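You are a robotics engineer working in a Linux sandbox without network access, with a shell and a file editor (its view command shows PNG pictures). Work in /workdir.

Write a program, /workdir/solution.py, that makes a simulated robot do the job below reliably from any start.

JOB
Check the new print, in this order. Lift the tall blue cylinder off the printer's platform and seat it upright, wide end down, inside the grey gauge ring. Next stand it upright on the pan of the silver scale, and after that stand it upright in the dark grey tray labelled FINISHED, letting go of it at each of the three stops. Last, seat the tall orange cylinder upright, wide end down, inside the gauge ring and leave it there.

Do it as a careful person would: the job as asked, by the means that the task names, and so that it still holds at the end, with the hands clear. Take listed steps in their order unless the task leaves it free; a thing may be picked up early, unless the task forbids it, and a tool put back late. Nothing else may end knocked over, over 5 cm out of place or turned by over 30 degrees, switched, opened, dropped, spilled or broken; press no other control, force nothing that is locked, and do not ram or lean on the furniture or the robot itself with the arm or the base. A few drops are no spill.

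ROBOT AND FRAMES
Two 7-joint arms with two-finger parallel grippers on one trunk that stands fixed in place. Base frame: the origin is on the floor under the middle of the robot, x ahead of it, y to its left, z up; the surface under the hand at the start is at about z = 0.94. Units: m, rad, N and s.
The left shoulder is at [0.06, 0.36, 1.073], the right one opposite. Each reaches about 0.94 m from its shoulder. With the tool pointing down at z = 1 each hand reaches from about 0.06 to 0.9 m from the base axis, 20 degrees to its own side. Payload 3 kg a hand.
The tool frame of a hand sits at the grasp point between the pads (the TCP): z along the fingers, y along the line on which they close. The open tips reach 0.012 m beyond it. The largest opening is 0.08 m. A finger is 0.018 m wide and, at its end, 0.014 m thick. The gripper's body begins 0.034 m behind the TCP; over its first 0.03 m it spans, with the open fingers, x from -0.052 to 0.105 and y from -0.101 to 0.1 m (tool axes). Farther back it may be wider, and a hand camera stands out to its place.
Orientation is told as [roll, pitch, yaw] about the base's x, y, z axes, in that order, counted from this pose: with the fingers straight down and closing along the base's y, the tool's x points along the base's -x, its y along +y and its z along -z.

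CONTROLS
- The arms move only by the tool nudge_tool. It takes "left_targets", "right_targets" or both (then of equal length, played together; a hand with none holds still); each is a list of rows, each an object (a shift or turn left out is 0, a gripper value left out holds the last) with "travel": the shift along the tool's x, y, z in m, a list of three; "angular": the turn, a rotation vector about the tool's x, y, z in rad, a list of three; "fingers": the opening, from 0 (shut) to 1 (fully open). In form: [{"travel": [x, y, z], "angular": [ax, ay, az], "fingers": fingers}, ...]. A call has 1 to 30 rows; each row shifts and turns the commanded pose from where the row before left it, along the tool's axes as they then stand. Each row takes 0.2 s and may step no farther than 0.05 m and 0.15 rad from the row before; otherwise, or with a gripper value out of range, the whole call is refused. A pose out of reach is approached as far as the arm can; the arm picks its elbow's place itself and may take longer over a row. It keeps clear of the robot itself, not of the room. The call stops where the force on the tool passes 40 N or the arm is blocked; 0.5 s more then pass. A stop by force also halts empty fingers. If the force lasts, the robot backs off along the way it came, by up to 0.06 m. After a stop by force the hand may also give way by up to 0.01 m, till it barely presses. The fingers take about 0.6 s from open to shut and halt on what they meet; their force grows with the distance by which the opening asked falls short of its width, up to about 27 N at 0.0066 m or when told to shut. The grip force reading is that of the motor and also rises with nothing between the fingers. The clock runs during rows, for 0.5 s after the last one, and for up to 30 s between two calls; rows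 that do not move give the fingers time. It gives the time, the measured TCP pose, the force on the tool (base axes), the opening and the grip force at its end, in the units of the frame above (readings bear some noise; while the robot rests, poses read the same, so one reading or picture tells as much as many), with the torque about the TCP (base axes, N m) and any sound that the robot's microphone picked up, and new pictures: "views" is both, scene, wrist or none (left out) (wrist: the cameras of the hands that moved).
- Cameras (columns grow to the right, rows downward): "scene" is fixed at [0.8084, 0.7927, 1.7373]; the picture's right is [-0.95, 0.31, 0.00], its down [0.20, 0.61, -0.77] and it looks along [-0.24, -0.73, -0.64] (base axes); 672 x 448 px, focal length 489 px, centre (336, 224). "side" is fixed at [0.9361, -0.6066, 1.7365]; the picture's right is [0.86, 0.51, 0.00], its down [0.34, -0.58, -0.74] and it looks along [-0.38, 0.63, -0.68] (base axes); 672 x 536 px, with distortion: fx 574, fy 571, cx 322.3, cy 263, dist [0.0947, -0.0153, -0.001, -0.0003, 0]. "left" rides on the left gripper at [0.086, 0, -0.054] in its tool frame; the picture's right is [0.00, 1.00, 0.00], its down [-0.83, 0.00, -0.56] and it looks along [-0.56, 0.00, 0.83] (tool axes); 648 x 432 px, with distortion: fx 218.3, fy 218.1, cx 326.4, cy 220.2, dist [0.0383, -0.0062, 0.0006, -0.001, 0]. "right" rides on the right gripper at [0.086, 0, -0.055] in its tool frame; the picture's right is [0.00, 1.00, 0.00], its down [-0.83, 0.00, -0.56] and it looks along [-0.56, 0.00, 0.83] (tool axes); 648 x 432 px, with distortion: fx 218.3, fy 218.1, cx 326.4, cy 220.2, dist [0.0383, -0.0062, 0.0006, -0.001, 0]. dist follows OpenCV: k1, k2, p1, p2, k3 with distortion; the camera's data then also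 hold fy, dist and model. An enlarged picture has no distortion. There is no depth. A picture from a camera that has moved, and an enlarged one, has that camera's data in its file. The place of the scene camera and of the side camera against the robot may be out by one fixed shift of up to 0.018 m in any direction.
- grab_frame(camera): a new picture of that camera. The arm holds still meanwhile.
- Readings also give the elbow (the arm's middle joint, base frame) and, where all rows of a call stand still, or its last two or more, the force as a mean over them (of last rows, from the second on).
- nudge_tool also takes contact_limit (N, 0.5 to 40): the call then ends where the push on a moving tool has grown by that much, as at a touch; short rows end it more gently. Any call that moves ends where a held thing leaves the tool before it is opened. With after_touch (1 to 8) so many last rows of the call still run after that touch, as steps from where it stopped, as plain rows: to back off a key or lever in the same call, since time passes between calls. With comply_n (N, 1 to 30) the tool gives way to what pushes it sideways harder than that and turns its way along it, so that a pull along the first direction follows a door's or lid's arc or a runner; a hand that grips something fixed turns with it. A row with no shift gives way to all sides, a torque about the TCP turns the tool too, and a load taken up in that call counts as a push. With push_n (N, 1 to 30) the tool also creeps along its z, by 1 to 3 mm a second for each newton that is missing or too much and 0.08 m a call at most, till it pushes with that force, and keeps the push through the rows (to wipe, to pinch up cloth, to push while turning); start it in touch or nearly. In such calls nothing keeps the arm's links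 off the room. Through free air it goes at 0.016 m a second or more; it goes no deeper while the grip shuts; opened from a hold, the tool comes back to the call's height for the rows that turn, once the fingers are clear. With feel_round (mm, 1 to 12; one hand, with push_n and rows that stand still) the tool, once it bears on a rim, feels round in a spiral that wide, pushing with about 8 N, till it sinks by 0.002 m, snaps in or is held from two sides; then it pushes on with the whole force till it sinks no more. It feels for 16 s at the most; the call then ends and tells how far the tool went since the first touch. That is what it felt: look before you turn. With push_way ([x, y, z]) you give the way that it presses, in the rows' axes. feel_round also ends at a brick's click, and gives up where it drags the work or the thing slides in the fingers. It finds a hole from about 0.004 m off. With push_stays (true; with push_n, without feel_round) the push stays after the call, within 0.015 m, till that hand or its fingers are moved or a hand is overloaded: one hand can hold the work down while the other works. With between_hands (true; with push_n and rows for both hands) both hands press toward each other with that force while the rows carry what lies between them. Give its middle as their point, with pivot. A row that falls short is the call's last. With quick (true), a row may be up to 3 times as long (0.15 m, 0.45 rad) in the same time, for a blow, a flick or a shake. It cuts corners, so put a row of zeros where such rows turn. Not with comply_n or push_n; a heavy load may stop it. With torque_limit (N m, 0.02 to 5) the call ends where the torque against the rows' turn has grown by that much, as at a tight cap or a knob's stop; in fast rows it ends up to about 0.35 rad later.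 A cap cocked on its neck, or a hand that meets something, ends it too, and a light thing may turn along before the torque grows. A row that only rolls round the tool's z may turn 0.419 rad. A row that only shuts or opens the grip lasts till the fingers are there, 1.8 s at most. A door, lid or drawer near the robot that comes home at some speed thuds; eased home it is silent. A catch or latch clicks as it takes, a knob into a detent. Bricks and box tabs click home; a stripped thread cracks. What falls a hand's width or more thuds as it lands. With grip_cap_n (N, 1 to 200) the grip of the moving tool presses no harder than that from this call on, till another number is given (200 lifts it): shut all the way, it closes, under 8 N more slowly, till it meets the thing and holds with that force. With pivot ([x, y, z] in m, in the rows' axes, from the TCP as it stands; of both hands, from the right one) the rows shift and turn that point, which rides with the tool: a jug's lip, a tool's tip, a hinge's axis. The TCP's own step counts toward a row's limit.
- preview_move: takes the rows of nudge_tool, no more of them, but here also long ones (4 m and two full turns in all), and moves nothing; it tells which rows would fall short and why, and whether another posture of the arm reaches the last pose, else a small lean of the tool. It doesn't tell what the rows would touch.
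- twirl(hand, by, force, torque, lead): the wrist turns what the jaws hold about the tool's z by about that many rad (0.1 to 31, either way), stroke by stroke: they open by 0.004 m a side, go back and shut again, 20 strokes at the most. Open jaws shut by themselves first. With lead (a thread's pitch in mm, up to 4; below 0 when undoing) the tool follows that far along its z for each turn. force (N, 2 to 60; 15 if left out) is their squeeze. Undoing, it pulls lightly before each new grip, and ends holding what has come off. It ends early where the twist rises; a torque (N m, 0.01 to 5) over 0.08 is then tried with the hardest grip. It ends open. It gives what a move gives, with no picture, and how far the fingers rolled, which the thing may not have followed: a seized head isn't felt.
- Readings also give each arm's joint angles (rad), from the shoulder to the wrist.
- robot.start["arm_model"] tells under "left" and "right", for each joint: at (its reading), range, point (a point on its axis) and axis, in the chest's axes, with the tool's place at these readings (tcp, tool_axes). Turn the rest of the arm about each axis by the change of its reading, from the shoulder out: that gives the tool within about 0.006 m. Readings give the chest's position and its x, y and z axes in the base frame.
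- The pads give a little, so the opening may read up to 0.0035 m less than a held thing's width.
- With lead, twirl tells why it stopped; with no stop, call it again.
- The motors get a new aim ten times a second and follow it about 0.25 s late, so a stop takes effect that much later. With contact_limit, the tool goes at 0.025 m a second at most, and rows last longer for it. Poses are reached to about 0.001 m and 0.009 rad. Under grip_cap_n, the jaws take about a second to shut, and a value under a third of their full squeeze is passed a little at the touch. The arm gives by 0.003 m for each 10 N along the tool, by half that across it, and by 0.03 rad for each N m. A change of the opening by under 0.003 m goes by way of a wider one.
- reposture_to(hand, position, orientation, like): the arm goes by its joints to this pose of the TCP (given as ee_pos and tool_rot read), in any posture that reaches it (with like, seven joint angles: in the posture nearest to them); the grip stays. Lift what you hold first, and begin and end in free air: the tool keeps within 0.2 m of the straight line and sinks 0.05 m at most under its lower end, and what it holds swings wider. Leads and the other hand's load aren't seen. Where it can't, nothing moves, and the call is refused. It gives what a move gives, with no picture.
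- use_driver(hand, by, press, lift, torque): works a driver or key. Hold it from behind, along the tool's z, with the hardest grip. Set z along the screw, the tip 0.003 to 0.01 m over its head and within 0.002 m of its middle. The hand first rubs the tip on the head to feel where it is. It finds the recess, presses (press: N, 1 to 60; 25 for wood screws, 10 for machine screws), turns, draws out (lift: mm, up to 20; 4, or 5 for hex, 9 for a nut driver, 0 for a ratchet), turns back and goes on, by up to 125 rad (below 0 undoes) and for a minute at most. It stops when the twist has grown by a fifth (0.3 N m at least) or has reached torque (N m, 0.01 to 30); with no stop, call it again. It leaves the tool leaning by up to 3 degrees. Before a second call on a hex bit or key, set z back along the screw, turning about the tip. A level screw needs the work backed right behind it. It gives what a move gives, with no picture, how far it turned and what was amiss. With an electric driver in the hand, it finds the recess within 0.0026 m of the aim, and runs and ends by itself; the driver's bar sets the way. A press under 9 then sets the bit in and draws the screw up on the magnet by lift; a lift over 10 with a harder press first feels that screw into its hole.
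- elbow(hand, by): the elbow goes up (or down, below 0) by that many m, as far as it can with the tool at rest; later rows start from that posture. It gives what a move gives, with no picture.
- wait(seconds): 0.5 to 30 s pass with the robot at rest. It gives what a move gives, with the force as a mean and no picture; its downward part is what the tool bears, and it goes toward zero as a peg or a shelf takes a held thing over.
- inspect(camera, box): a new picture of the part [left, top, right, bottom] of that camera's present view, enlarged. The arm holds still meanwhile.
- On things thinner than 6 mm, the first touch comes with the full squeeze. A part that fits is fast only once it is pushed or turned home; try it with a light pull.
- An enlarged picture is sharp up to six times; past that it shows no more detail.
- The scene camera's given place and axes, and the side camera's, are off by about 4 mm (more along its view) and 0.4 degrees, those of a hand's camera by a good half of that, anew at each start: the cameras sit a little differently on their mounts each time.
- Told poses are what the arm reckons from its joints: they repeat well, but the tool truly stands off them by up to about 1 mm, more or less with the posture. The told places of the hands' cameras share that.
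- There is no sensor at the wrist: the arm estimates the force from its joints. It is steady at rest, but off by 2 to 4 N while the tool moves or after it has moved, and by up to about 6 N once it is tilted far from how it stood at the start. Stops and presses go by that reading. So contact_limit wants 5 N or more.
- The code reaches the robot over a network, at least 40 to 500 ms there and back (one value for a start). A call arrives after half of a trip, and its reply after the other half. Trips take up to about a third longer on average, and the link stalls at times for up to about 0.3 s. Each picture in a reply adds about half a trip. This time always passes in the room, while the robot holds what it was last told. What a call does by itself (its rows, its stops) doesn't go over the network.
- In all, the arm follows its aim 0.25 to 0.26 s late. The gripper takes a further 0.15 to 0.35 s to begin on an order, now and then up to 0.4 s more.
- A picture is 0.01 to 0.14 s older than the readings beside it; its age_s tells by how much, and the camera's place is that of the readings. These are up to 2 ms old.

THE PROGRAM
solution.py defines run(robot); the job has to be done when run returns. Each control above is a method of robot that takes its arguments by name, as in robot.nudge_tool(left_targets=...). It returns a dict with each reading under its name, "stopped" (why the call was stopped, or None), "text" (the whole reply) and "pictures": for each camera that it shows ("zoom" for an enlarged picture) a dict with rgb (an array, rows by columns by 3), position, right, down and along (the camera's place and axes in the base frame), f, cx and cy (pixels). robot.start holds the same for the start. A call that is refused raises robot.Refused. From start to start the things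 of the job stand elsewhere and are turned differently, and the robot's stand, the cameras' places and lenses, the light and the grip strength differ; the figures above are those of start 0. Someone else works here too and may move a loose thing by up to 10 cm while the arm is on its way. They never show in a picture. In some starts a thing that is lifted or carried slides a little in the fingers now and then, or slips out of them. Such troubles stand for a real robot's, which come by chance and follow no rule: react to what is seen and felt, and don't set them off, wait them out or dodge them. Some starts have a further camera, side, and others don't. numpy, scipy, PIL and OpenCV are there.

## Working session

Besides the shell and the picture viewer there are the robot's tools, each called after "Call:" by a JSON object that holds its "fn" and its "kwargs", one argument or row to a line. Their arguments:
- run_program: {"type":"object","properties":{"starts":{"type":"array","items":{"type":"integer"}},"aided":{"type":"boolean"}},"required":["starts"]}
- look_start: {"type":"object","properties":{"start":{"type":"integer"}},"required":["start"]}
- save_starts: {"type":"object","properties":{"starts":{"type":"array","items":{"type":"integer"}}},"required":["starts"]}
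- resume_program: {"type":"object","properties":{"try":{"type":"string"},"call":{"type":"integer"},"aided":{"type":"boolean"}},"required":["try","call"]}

Start 0 reads:
time_s: 0.0
left_ee_pos: [0.5261, 0.2419, 1.3525]
left_tool_rot: [0.0, 0.0, 0.0]
left_wrist_force: [0.0, 0.0, 0.0]
left_wrist_torque: [0.0, 0.0, 0.0]
left_gripper_width: 0.0799
left_grasp_force: 0.1
left_joint angles: [0.115, -0.148, 0.115, 1.506, 0.017, 1.784, 0.234]
left_elbow: [0.0929, 0.3469, 1.3979]
right_ee_pos: [0.4451, -0.1945, 1.371]
right_tool_rot: [0.0, 0.002, 0.0]
right_wrist_force: [0.0, 0.0, 0.0]
right_wrist_torque: [0.0, 0.0, 0.0]
right_gripper_width: 0.0799
right_grasp_force: 0.0
right_joint angles: [0.175, -0.316, 0.173, 1.62, 0.056, 1.836, 0.354]
right_elbow: [0.0369, -0.3499, 1.3992]
chest position: [0.0001, 0.0001, 1.0731]
chest axes: [[1.0, 0.0, 0.0], [0.0, 1.0, 0.0], [0.0, 0.0, 1.0]]
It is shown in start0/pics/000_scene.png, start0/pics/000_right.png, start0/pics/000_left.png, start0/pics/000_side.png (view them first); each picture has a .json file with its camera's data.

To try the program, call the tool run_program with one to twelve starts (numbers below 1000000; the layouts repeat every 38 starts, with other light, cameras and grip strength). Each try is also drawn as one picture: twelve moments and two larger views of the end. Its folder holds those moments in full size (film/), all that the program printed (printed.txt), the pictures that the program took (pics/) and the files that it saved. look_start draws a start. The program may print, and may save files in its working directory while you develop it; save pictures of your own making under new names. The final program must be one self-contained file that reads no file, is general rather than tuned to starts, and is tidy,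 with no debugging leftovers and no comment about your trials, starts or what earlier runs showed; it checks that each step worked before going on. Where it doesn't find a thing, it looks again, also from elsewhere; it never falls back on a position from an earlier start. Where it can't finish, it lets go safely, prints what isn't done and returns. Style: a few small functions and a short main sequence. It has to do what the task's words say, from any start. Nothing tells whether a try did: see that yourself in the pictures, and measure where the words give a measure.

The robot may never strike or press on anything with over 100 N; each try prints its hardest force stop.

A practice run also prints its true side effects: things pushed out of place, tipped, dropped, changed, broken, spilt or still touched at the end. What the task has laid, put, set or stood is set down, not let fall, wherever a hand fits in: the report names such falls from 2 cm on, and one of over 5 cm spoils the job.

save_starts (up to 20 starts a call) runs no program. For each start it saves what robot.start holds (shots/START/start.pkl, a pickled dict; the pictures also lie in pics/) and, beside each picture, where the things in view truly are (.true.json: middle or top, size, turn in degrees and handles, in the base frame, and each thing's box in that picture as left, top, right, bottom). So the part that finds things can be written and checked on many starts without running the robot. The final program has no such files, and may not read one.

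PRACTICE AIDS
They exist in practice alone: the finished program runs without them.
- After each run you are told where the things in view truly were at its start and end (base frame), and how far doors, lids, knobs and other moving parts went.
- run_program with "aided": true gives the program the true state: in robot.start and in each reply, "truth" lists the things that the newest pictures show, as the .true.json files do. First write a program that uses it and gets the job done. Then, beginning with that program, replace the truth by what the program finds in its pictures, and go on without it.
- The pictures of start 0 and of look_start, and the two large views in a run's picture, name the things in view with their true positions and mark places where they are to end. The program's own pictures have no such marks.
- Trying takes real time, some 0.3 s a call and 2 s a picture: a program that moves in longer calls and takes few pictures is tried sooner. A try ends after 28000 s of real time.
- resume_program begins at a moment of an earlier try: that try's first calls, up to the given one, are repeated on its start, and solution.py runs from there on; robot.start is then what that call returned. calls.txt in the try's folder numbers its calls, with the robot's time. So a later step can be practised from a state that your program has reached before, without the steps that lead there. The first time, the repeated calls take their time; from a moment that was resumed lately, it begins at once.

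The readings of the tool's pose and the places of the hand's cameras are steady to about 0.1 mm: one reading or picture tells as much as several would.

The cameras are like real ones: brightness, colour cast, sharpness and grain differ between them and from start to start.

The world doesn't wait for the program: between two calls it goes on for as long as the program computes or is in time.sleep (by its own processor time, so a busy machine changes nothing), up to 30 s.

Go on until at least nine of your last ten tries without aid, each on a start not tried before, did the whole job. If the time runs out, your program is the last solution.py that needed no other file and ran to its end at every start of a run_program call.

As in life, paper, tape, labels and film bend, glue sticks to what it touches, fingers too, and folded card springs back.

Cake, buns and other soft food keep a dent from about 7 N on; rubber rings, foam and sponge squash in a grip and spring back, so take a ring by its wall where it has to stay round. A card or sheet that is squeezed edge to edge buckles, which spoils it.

```bash
cd /workdir; ls -laR . | head -60; cat start0/pics/*.json; python3 -c "import cv2, numpy, scipy; print(cv2.__version__, numpy.__version__, scipy.__version__)"; nproc; free -g
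```

```text
.:
total 16
drwxr-xr-x  4 agent agent 4096 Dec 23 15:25 .
drwxr-xr-x 22 root  root  4096 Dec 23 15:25 ..
drwxr-xr-x  2 agent agent 4096 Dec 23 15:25 pics
drwxr-xr-x  3 agent agent 4096 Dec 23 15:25 start0

./pics:
total 8
drwxr-xr-x 2 agent agent 4096 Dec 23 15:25 .
drwxr-xr-x 4 agent agent 4096 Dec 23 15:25 ..

./start0:
total 12
drwxr-xr-x 3 agent agent 4096 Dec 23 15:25 .
drwxr-xr-x 4 agent agent 4096 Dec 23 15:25 ..
drwxr-xr-x 2 agent agent 4096 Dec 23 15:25 pics

./start0/pics:
total 1768
drwxr-xr-x 2 agent agent   4096 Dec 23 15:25 .
drwxr-xr-x 3 agent agent   4096 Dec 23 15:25 ..
-rw-r--r-- 1 agent agent    270 Jan  1  1970 000_left.json
-rw-r--r-- 1 agent agent 422756 Jan  1  1970 000_left.png
-rw-r--r-- 1 agent agent    276 Jan  1  1970 000_right.json
-rw-r--r-- 1 agent agent 349131 Jan  1  1970 000_right.png
-rw-r--r-- 1 agent agent    193 Jan  1  1970 000_scene.json
-rw-r--r-- 1 agent agent 445216 Jan  1  1970 000_scene.png
-rw-r--r-- 1 agent agent    274 Jan  1  1970 000_side.json
-rw-r--r-- 1 agent agent 560658 Jan  1  1970 000_side.png
{"position": [0.44, 0.2414, 1.4071], "right": [0.0004, 1.0, -0.0008], "down": [0.827, 0.0002, 0.5622], "along": [0.5622, -0.0009, -0.827], "f": 218.3, "cx": 326.4, "cy": 220.2, "fy": 218.1, "dist": [0.0383, -0.0062, 0.0006, -0.001, 0], "model": "radial", "age_s": 0.036}{"position": [0.3584, -0.1959, 1.4255], "right": [0.0014, 1.0, -0.0008], "down": [0.8285, -0.0007, 0.5601], "along": [0.5601, -0.0014, -0.8285], "f": 218.3, "cx": 326.4, "cy": 220.2, "fy": 218.1, "dist": [0.0383, -0.0062, 0.0006, -0.001, 0], "model": "radial", "age_s": 0.028}{"position": [0.8084, 0.7927, 1.7373], "right": [-0.9496, 0.3135, 0.0], "down": [0.2, 0.6059, -0.77], "along": [-0.2414, -0.7311, -0.6381], "f": 488.9, "cx": 336.0, "cy": 224.0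, "age_s": 0.019}{"position": [0.9361, -0.6066, 1.7365], "right": [0.8605, 0.5095, 0.0], "down": [0.3449, -0.5825, -0.736], "along": [-0.375, 0.6333, -0.677], "f": 574.0, "cx": 322.3, "cy": 263.0, "fy": 571.0, "dist": [0.0947, -0.0153, -0.001, -0.0003, 0], "model": "radial", "age_s": 0.045}4.12.0 2.3.5 1.16.1
2
               total        used        free      shared  buff/cache   available
Mem:               3           0           3           0           0           3
Swap:              0           0           0
```

View /workdir/start0/pics/000_scene.png

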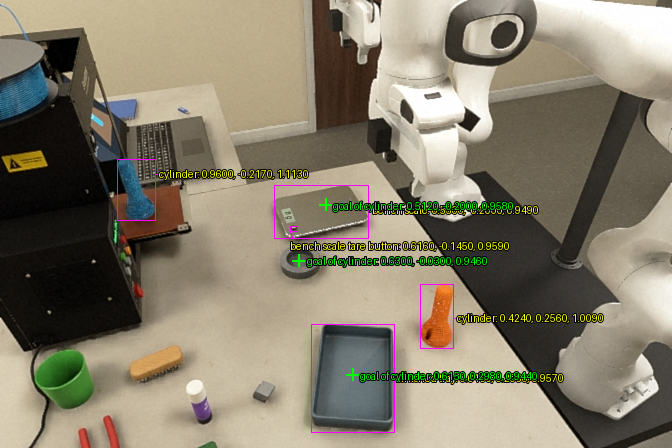

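View /workdir/start0/pics/000_side.png

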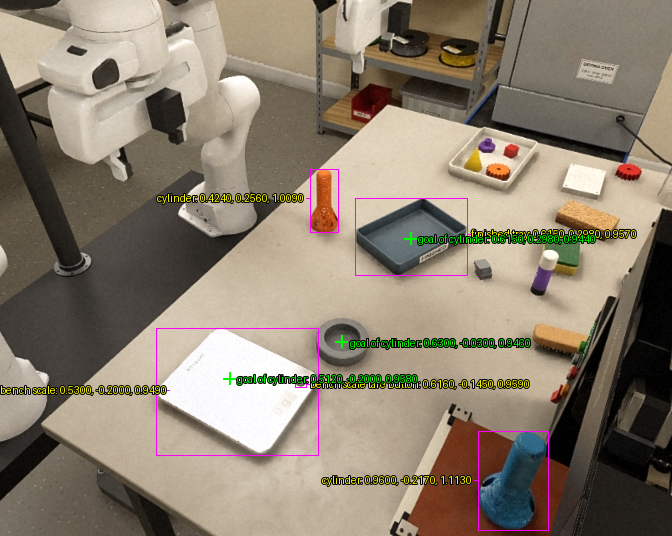

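View /workdir/start0/pics/000_left.png

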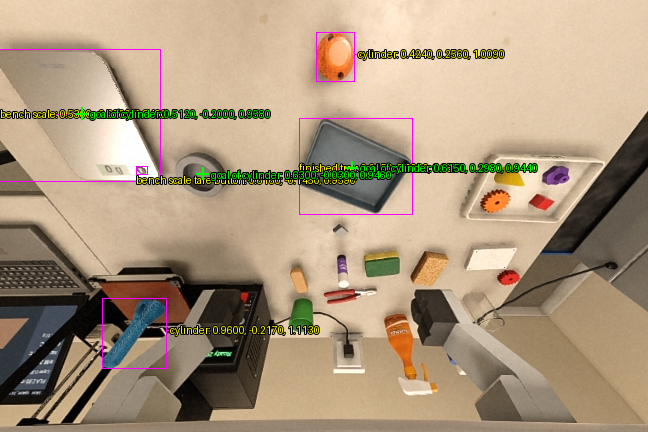

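View /workdir/start0/pics/000_right.png

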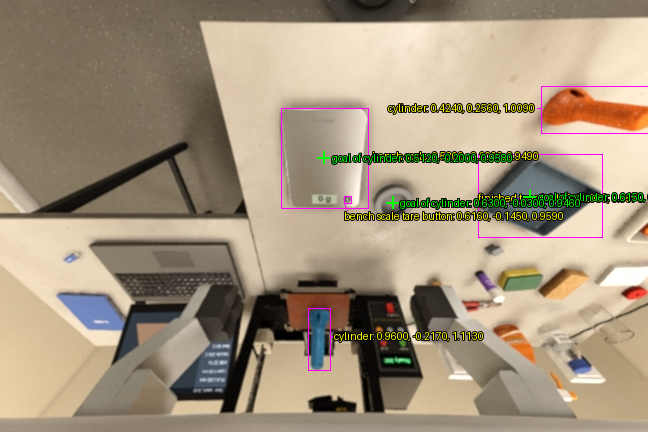

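Call:
{"fn": "save_starts", "kwargs": {
  "starts": [0,1,2,3,4,5,6,7,8,9,10,11,12,13,14,15,16,17,18,19]
}}

```text
shots/0: start.pkl, pics/000_scene.true.json, pics/000_right.true.json, pics/000_left.true.json, pics/000_side.true.json
shots/1: start.pkl, pics/000_scene.true.json, pics/000_right.true.json, pics/000_left.true.json, pics/000_side.true.json
shots/2: start.pkl, pics/000_scene.true.json, pics/000_right.true.json, pics/000_left.true.json, pics/000_side.true.json
shots/3: start.pkl, pics/000_scene.true.json, pics/000_right.true.json, pics/000_left.true.json, pics/000_side.true.json
shots/4: start.pkl, pics/000_scene.true.json, pics/000_right.true.json, pics/000_left.true.json, pics/000_side.true.json
shots/5: start.pkl, pics/000_scene.true.json, pics/000_right.true.json, pics/000_left.true.json, pics/000_side.true.json
shots/6: start.pkl, pics/000_scene.true.json, pics/000_right.true.json, pics/000_left.true.json, pics/000_side.true.json
shots/7: start.pkl, pics/000_scene.true.json, pics/000_right.true.json, pics/000_left.true.json, pics/000_side.true.json
shots/8: start.pkl, pics/000_scene.true.json, pics/000_right.true.json, pics/000_left.true.json, pics/000_side.true.json
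shots/9: start.pkl, pics/000_scene.true.json, pics/000_right.true.json, pics/000_left.true.json, pics/000_side.true.json
shots/10: start.pkl, pics/000_scene.true.json, pics/000_right.true.json, pics/000_left.true.json, pics/000_side.true.json
shots/11: start.pkl, pics/000_scene.true.json, pics/000_right.true.json, pics/000_left.true.json, pics/000_side.true.json
shots/12: start.pkl, pics/000_scene.true.json, pics/000_right.true.json, pics/000_left.true.json, pics/000_side.true.json
shots/13: start.pkl, pics/000_scene.true.json, pics/000_right.true.json, pics/000_left.true.json, pics/000_side.true.json
shots/14: start.pkl, pics/000_scene.true.json, pics/000_right.true.json, pics/000_left.true.json, pics/000_side.true.json
shots/15: start.pkl, pics/000_scene.true.json, pics/000_right.true.json, pics/000_left.true.json, pics/000_side.true.json
shots/16: start.pkl, pics/000_scene.true.json, pics/000_right.true.json, pics/000_left.true.json, pics/000_side.true.json
shots/17: start.pkl, pics/000_scene.true.json, pics/000_right.true.json, pics/000_left.true.json, pics/000_side.true.json
shots/18: start.pkl, pics/000_scene.true.json, pics/000_right.true.json, pics/000_left.true.json, pics/000_side.true.json
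shots/19: start.pkl, pics/000_scene.true.json, pics/000_right.true.json, pics/000_left.true.json, pics/000_side.true.json
```

Call:
{"fn": "look_start", "kwargs": {
  "start": 1
}}

```text
time_s: 0.0
left_ee_pos: [0.452, 0.1762, 1.3373]
left_tool_rot: [0.0, 0.0, 0.0]
left_wrist_force: [0.0, 0.0, 0.0]
left_wrist_torque: [0.0, 0.0, 0.0]
left_gripper_width: 0.08
left_grasp_force: 0.0
left_joint angles: [0.202, -0.323, 0.18, 1.717, 0.058, 1.742, 0.384]
left_elbow: [0.0339, 0.3501, 1.3979]
right_ee_pos: [0.504, -0.2772, 1.3357]
right_tool_rot: [0.0, 0.0, 0.0]
right_wrist_force: [0.0, 0.0, 0.0]
right_wrist_torque: [0.0, 0.0, 0.0]
right_gripper_width: 0.08
right_grasp_force: 0.0
right_joint angles: [0.079, -0.264, 0.084, 1.67, 0.023, 1.733, 0.164]
right_elbow: [0.0569, -0.3531, 1.4]
chest position: [0.0001, -0.0, 1.073]
chest axes: [[1.0, 0.0, 0.0], [0.0, 1.0, 0.0], [0.0, 0.0, 1.0]]
pictures: runs/002_start1/pics/000_scene.png, runs/002_start1/pics/000_right.png, runs/002_start1/pics/000_left.png, runs/002_start1/pics/000_side.png
```

```bash
cd /workdir; ls shots/0 shots/0/pics; for c in scene right left side; do echo; cat shots/0/pics/000_$c.true.json; done; python3 -c "
import pickle
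d=pickle.load(open('shots/0/start.pkl','rb'))
for k,v in d.items():
    if k=='pictures':
        for c,p in v.items(): print(c,{a:(b if a!='rgb' else b.shape) for a,b in p.items()})
    else: print(k,':',v)
"
```

```text
shots/0:
pics
start.pkl

shots/0/pics:
000_left.json
000_left.png
000_left.true.json
000_right.json
000_right.png
000_right.true.json
000_scene.json
000_scene.png
000_scene.true.json
000_side.json
000_side.png
000_side.true.json

{"time_s": 0.0, "things": [{"name": "cylinder", "centre": [0.96, -0.217, 1.113], "size": [0.063, 0.063, 0.138], "yaw": 90.0, "tilt": 0, "foot_top_z": [1.044, 1.182], "box": [117, 159, 155, 220]}, {"name": "gauge ring", "top": [0.63, -0.03, 0.946], "size": [0.064, 0.064], "yaw": 90.0}, {"name": "bench scale pan", "top": [0.512, -0.2, 0.958], "size": [0.146, 0.14], "yaw": 90.0}, {"name": "finished tray", "top": [0.615, 0.298, 0.944], "size": [0.184, 0.124], "yaw": -113.0}, {"name": "cylinder", "centre": [0.424, 0.256, 1.009], "size": [0.063, 0.063, 0.138], "yaw": 110.0, "tilt": 0, "foot_top_z": [0.94, 1.078], "box": [420, 284, 453, 348]}, {"name": "finished tray", "centre": [0.615, 0.298, 0.957], "size": [0.2, 0.14, 0.035], "yaw": -113.0, "tilt": 0, "foot_top_z": [0.94, 0.975], "box": [311, 324, 394, 432]}, {"name": "bench scale", "centre": [0.53, -0.2, 0.949], "size": [0.17, 0.22, 0.018], "yaw": 90.0, "tilt": 0, "foot_top_z": [0.94, 0.958], "box": [274, 185, 368, 238]}, {"name": "bench scale tare button", "centre": [0.616, -0.145, 0.959], "handles": [[0.616, -0.145, 0.961]], "moves": "slides", "axis": [0.0, 0.0, -1.0], "now": -0.0, "shut_open": [0.0, 0.002], "box": [290, 226, 297, 231]}]}
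{"time_s": 0.0, "things": [{"name": "cylinder", "centre": [0.96, -0.217, 1.113], "size": [0.063, 0.063, 0.138], "yaw": 90.0, "tilt": 0, "foot_top_z": [1.044, 1.182], "box": [308, 308, 330, 370]}, {"name": "gauge ring", "top": [0.63, -0.03, 0.946], "size": [0.064, 0.064], "yaw": 90.0}, {"name": "bench scale pan", "top": [0.512, -0.2, 0.958], "size": [0.146, 0.14], "yaw": 90.0}, {"name": "finished tray", "top": [0.615, 0.298, 0.944], "size": [0.184, 0.124], "yaw": -113.0}, {"name": "cylinder", "centre": [0.424, 0.256, 1.009], "size": [0.063, 0.063, 0.138], "yaw": 110.0, "tilt": 0, "foot_top_z": [0.94, 1.078], "box": [541, 86, 659, 133]}, {"name": "finished tray", "centre": [0.615, 0.298, 0.957], "size": [0.2, 0.14, 0.035], "yaw": -113.0, "tilt": 0, "foot_top_z": [0.94, 0.975], "box": [478, 154, 602, 237]}, {"name": "bench scale", "centre": [0.53, -0.2, 0.949], "size": [0.17, 0.22, 0.018], "yaw": 90.0, "tilt": 0, "foot_top_z": [0.94, 0.958], "box": [281, 108, 368, 208]}, {"name": "bench scale tare button", "centre": [0.616, -0.145, 0.959], "handles": [[0.616, -0.145, 0.961]], "moves": "slides", "axis": [0.0, 0.0, -1.0], "now": -0.0, "shut_open": [0.0, 0.002], "box": [344, 196, 351, 203]}]}
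{"time_s": 0.0, "things": [{"name": "cylinder", "centre": [0.96, -0.217, 1.113], "size": [0.063, 0.063, 0.138], "yaw": 90.0, "tilt": 0, "foot_top_z": [1.044, 1.182], "box": [102, 298, 166, 368]}, {"name": "gauge ring", "top": [0.63, -0.03, 0.946], "size": [0.064, 0.064], "yaw": 90.0}, {"name": "bench scale pan", "top": [0.512, -0.2, 0.958], "size": [0.146, 0.14], "yaw": 90.0}, {"name": "finished tray", "top": [0.615, 0.298, 0.944], "size": [0.184, 0.124], "yaw": -113.0}, {"name": "cylinder", "centre": [0.424, 0.256, 1.009], "size": [0.063, 0.063, 0.138], "yaw": 110.0, "tilt": 0, "foot_top_z": [0.94, 1.078], "box": [316, 32, 354, 81]}, {"name": "finished tray", "centre": [0.615, 0.298, 0.957], "size": [0.2, 0.14, 0.035], "yaw": -113.0, "tilt": 0, "foot_top_z": [0.94, 0.975], "box": [299, 118, 412, 214]}, {"name": "bench scale", "centre": [0.53, -0.2, 0.949], "size": [0.17, 0.22, 0.018], "yaw": 90.0, "tilt": 0, "foot_top_z": [0.94, 0.958], "box": [-6, 49, 160, 181]}, {"name": "bench scale tare button", "centre": [0.616, -0.145, 0.959], "handles": [[0.616, -0.145, 0.961]], "moves": "slides", "axis": [0.0, 0.0, -1.0], "now": -0.0, "shut_open": [0.0, 0.002], "box": [136, 166, 147, 174]}]}
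{"time_s": 0.0, "things": [{"name": "cylinder", "centre": [0.96, -0.217, 1.113], "size": [0.063, 0.063, 0.138], "yaw": 90.0, "tilt": 0, "foot_top_z": [1.044, 1.182], "box": [478, 431, 548, 530]}, {"name": "gauge ring", "top": [0.63, -0.03, 0.946], "size": [0.064, 0.064], "yaw": 90.0}, {"name": "bench scale pan", "top": [0.512, -0.2, 0.958], "size": [0.146, 0.14], "yaw": 90.0}, {"name": "finished tray", "top": [0.615, 0.298, 0.944], "size": [0.184, 0.124], "yaw": -113.0}, {"name": "cylinder", "centre": [0.424, 0.256, 1.009], "size": [0.063, 0.063, 0.138], "yaw": 110.0, "tilt": 0, "foot_top_z": [0.94, 1.078], "box": [310, 169, 338, 232]}, {"name": "finished tray", "centre": [0.615, 0.298, 0.957], "size": [0.2, 0.14, 0.035], "yaw": -113.0, "tilt": 0, "foot_top_z": [0.94, 0.975], "box": [355, 198, 467, 275]}, {"name": "bench scale", "centre": [0.53, -0.2, 0.949], "size": [0.17, 0.22, 0.018], "yaw": 90.0, "tilt": 0, "foot_top_z": [0.94, 0.958], "box": [156, 328, 318, 455]}, {"name": "bench scale tare button", "centre": [0.616, -0.145, 0.959], "handles": [[0.616, -0.145, 0.961]], "moves": "slides", "axis": [0.0, 0.0, -1.0], "now": -0.0, "shut_open": [0.0, 0.002], "box": [295, 377, 306, 387]}]}stopped : None
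text : time_s: 0.0
left_ee_pos: [0.5261, 0.2419, 1.3525]
left_tool_rot: [0.0, 0.0, 0.0]
left_wrist_force: [0.0, 0.0, 0.0]
left_wrist_torque: [0.0, 0.0, 0.0]
left_gripper_width: 0.0799
left_grasp_force: 0.1
left_joint angles: [0.115, -0.148, 0.115, 1.506, 0.017, 1.784, 0.234]
left_elbow: [0.0929, 0.3469, 1.3979]
right_ee_pos: [0.4451, -0.1945, 1.371]
right_tool_rot: [0.0, 0.002, 0.0]
right_wrist_force: [0.0, 0.0, 0.0]
right_wrist_torque: [0.0, 0.0, 0.0]
right_gripper_width: 0.0799
right_grasp_force: 0.0
right_joint angles: [0.175, -0.316, 0.173, 1.62, 0.056, 1.836, 0.354]
right_elbow: [0.0369, -0.3499, 1.3992]
chest position: [0.0001, 0.0001, 1.0731]
chest axes: [[1.0, 0.0, 0.0], [0.0, 1.0, 0.0], [0.0, 0.0, 1.0]]
time_s : 0.0
left_ee_pos : [0.5261, 0.2419, 1.3525]
left_tool_rot : [0.0, 0.0, 0.0]
left_wrist_force : [0.0, 0.0, 0.0]
left_wrist_torque : [0.0, 0.0, 0.0]
left_gripper_width : 0.0799
left_grasp_force : 0.1
left_joint angles : [0.115, -0.148, 0.115, 1.506, 0.017, 1.784, 0.234]
left_elbow : [0.0929, 0.3469, 1.3979]
right_ee_pos : [0.4451, -0.1945, 1.371]
right_tool_rot : [0.0, 0.002, 0.0]
right_wrist_force : [0.0, 0.0, 0.0]
right_wrist_torque : [0.0, 0.0, 0.0]
right_gripper_width : 0.0799
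right_grasp_force : 0.0
right_joint angles : [0.175, -0.316, 0.173, 1.62, 0.056, 1.836, 0.354]
right_elbow : [0.0369, -0.3499, 1.3992]
chest position : [0.0001, 0.0001, 1.0731]
chest axes : [[1.0, 0.0, 0.0], [0.0, 1.0, 0.0], [0.0, 0.0, 1.0]]
scene {'position': array([0.8084, 0.7927, 1.7373]), 'right': array([-0.9496,  0.3135,  0.    ]), 'down': array([ 0.2   ,  0.6059, -0.77  ]), 'along': array([-0.2414, -0.7311, -0.6381]), 'f': 488.9, 'cx': 336.0, 'cy': 224.0, 'age_s': 0.019, 'rgb': (448, 672, 3)}
right {'position': array([ 0.3584, -0.1959,  1.4255]), 'right': array([ 1.4e-03,  1.0e+00, -8.0e-04]), 'down': array([ 8.285e-01, -7.000e-04,  5.601e-01]), 'along': array([ 0.5601, -0.0014, -0.8285]), 'f': 218.3, 'cx': 326.4, 'cy': 220.2, 'fy': 218.1, 'dist': array([ 0.0383, -0.0062,  0.0006, -0.001 ,  0.    ]), 'model': 'radial', 'age_s': 0.028, 'rgb': (432, 648, 3)}
left {'position': array([0.44  , 0.2414, 1.4071]), 'right': array([ 4.e-04,  1.e+00, -8.e-04]), 'down': array([8.270e-01, 2.000e-04, 5.622e-01]), 'along': array([ 0.5622, -0.0009, -0.827 ]), 'f': 218.3, 'cx': 326.4, 'cy': 220.2, 'fy': 218.1, 'dist': array([ 0.0383, -0.0062,  0.0006, -0.001 ,  0.    ]), 'model': 'radial', 'age_s': 0.036, 'rgb': (432, 648, 3)}
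side {'position': array([ 0.9361, -0.6066,  1.7365]), 'right': array([0.8605, 0.5095, 0.    ]), 'down': array([ 0.3449, -0.5825, -0.736 ]), 'along': array([-0.375 ,  0.6333, -0.677 ]), 'f': 574.0, 'cx': 322.3, 'cy': 263.0, 'fy': 571.0, 'dist': array([ 0.0947, -0.0153, -0.001 , -0.0003,  0.    ]), 'model': 'radial', 'age_s': 0.045, 'rgb': (536, 672, 3)}
arm_model : {'left': {'at': [0.11554, -0.14923, 0.11589, 1.50604, 0.01763, 1.78338, 0.23405], 'range': [[-2.86234, 2.86234], [-1.72788, 1.72788], [-2.86234, 2.86234], [0.10472, 3.03687], [-2.86234, 2.86234], [-0.57596, 3.12414], [-3.64774, 2.07694]], 'point': [[0.06, 0.36, 0.0], [0.06, 0.36, 0.0], [0.0133, 0.3654, 0.3125], [0.0927, 0.3466, 0.3247], [0.4405, 0.2622, 0.4865], [0.4405, 0.2622, 0.4865], [0.5262, 0.2418, 0.3795]], 'axis': [[0.0, 0.0, -1.0], [0.1153, 0.9933, 0.0], [0.1477, -0.0171, -0.9889], [0.2281, 0.9735, 0.0172], [-0.9508, 0.2266, -0.2113], [0.2318, 0.9728, 0.0], [-0.0003, 0.0, 1.0]], 'slides': [False, False, False, False, False, False, False], 'tcp': [0.5262, 0.2418, 0.2795], 'tool_axes': [[-1.0, -0.0002, -0.0003], [-0.0002, 1.0, 0.0], [0.0003, 0.0, -1.0]]}, 'right': {'at': [0.17436, -0.31678, 0.17226, 1.61897, 0.05585, 1.83661, 0.35343], 'range': [[-2.86234, 2.86234], [-1.72788, 1.72788], [-2.86234, 2.86234], [0.10472, 3.03687], [-2.86234, 2.86234], [-0.57596, 3.12414], [-3.64774, 2.07694]], 'point': [[0.06, -0.36, 0.0], [0.06, -0.36, 0.0], [-0.0369, -0.3771, 0.3003], [0.0367, -0.3497, 0.3256], [0.3629, -0.2249, 0.5052], [0.3629, -0.2249, 0.5052], [0.4452, -0.1945, 0.398]], 'axis': [[0.0, 0.0, 1.0], [-0.1734, 0.9848, 0.0], [-0.3067, -0.054, 0.9503], [-0.3312, 0.942, -0.0534], [0.9061, 0.3334, 0.2606], [-0.3454, 0.9384, 0.0006], [-0.0022, -0.0002, -1.0]], 'slides': [False, False, False, False, False, False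, False], 'tcp': [0.445, -0.1945, 0.298], 'tool_axes': [[-1.0, 0.0008, 0.0022], [0.0007, 1.0, -0.0002], [-0.0022, -0.0002, -1.0]]}}
```

Call:
{"fn": "save_starts", "kwargs": {
  "starts": [20,21,22,23,24,25,26,27]
}}

```text
shots/20: start.pkl, pics/000_scene.true.json, pics/000_right.true.json, pics/000_left.true.json, pics/000_side.true.json
shots/21: start.pkl, pics/000_scene.true.json, pics/000_right.true.json, pics/000_left.true.json, pics/000_side.true.json
shots/22: start.pkl, pics/000_scene.true.json, pics/000_right.true.json, pics/000_left.true.json, pics/000_side.true.json
shots/23: start.pkl, pics/000_scene.true.json, pics/000_right.true.json, pics/000_left.true.json, pics/000_side.true.json
shots/24: start.pkl, pics/000_scene.true.json, pics/000_right.true.json, pics/000_left.true.json, pics/000_side.true.json
shots/25: start.pkl, pics/000_scene.true.json, pics/000_right.true.json, pics/000_left.true.json, pics/000_side.true.json
shots/26: start.pkl, pics/000_scene.true.json, pics/000_right.true.json, pics/000_left.true.json, pics/000_side.true.json
shots/27: start.pkl, pics/000_scene.true.json, pics/000_right.true.json, pics/000_left.true.json, pics/000_side.true.json
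```

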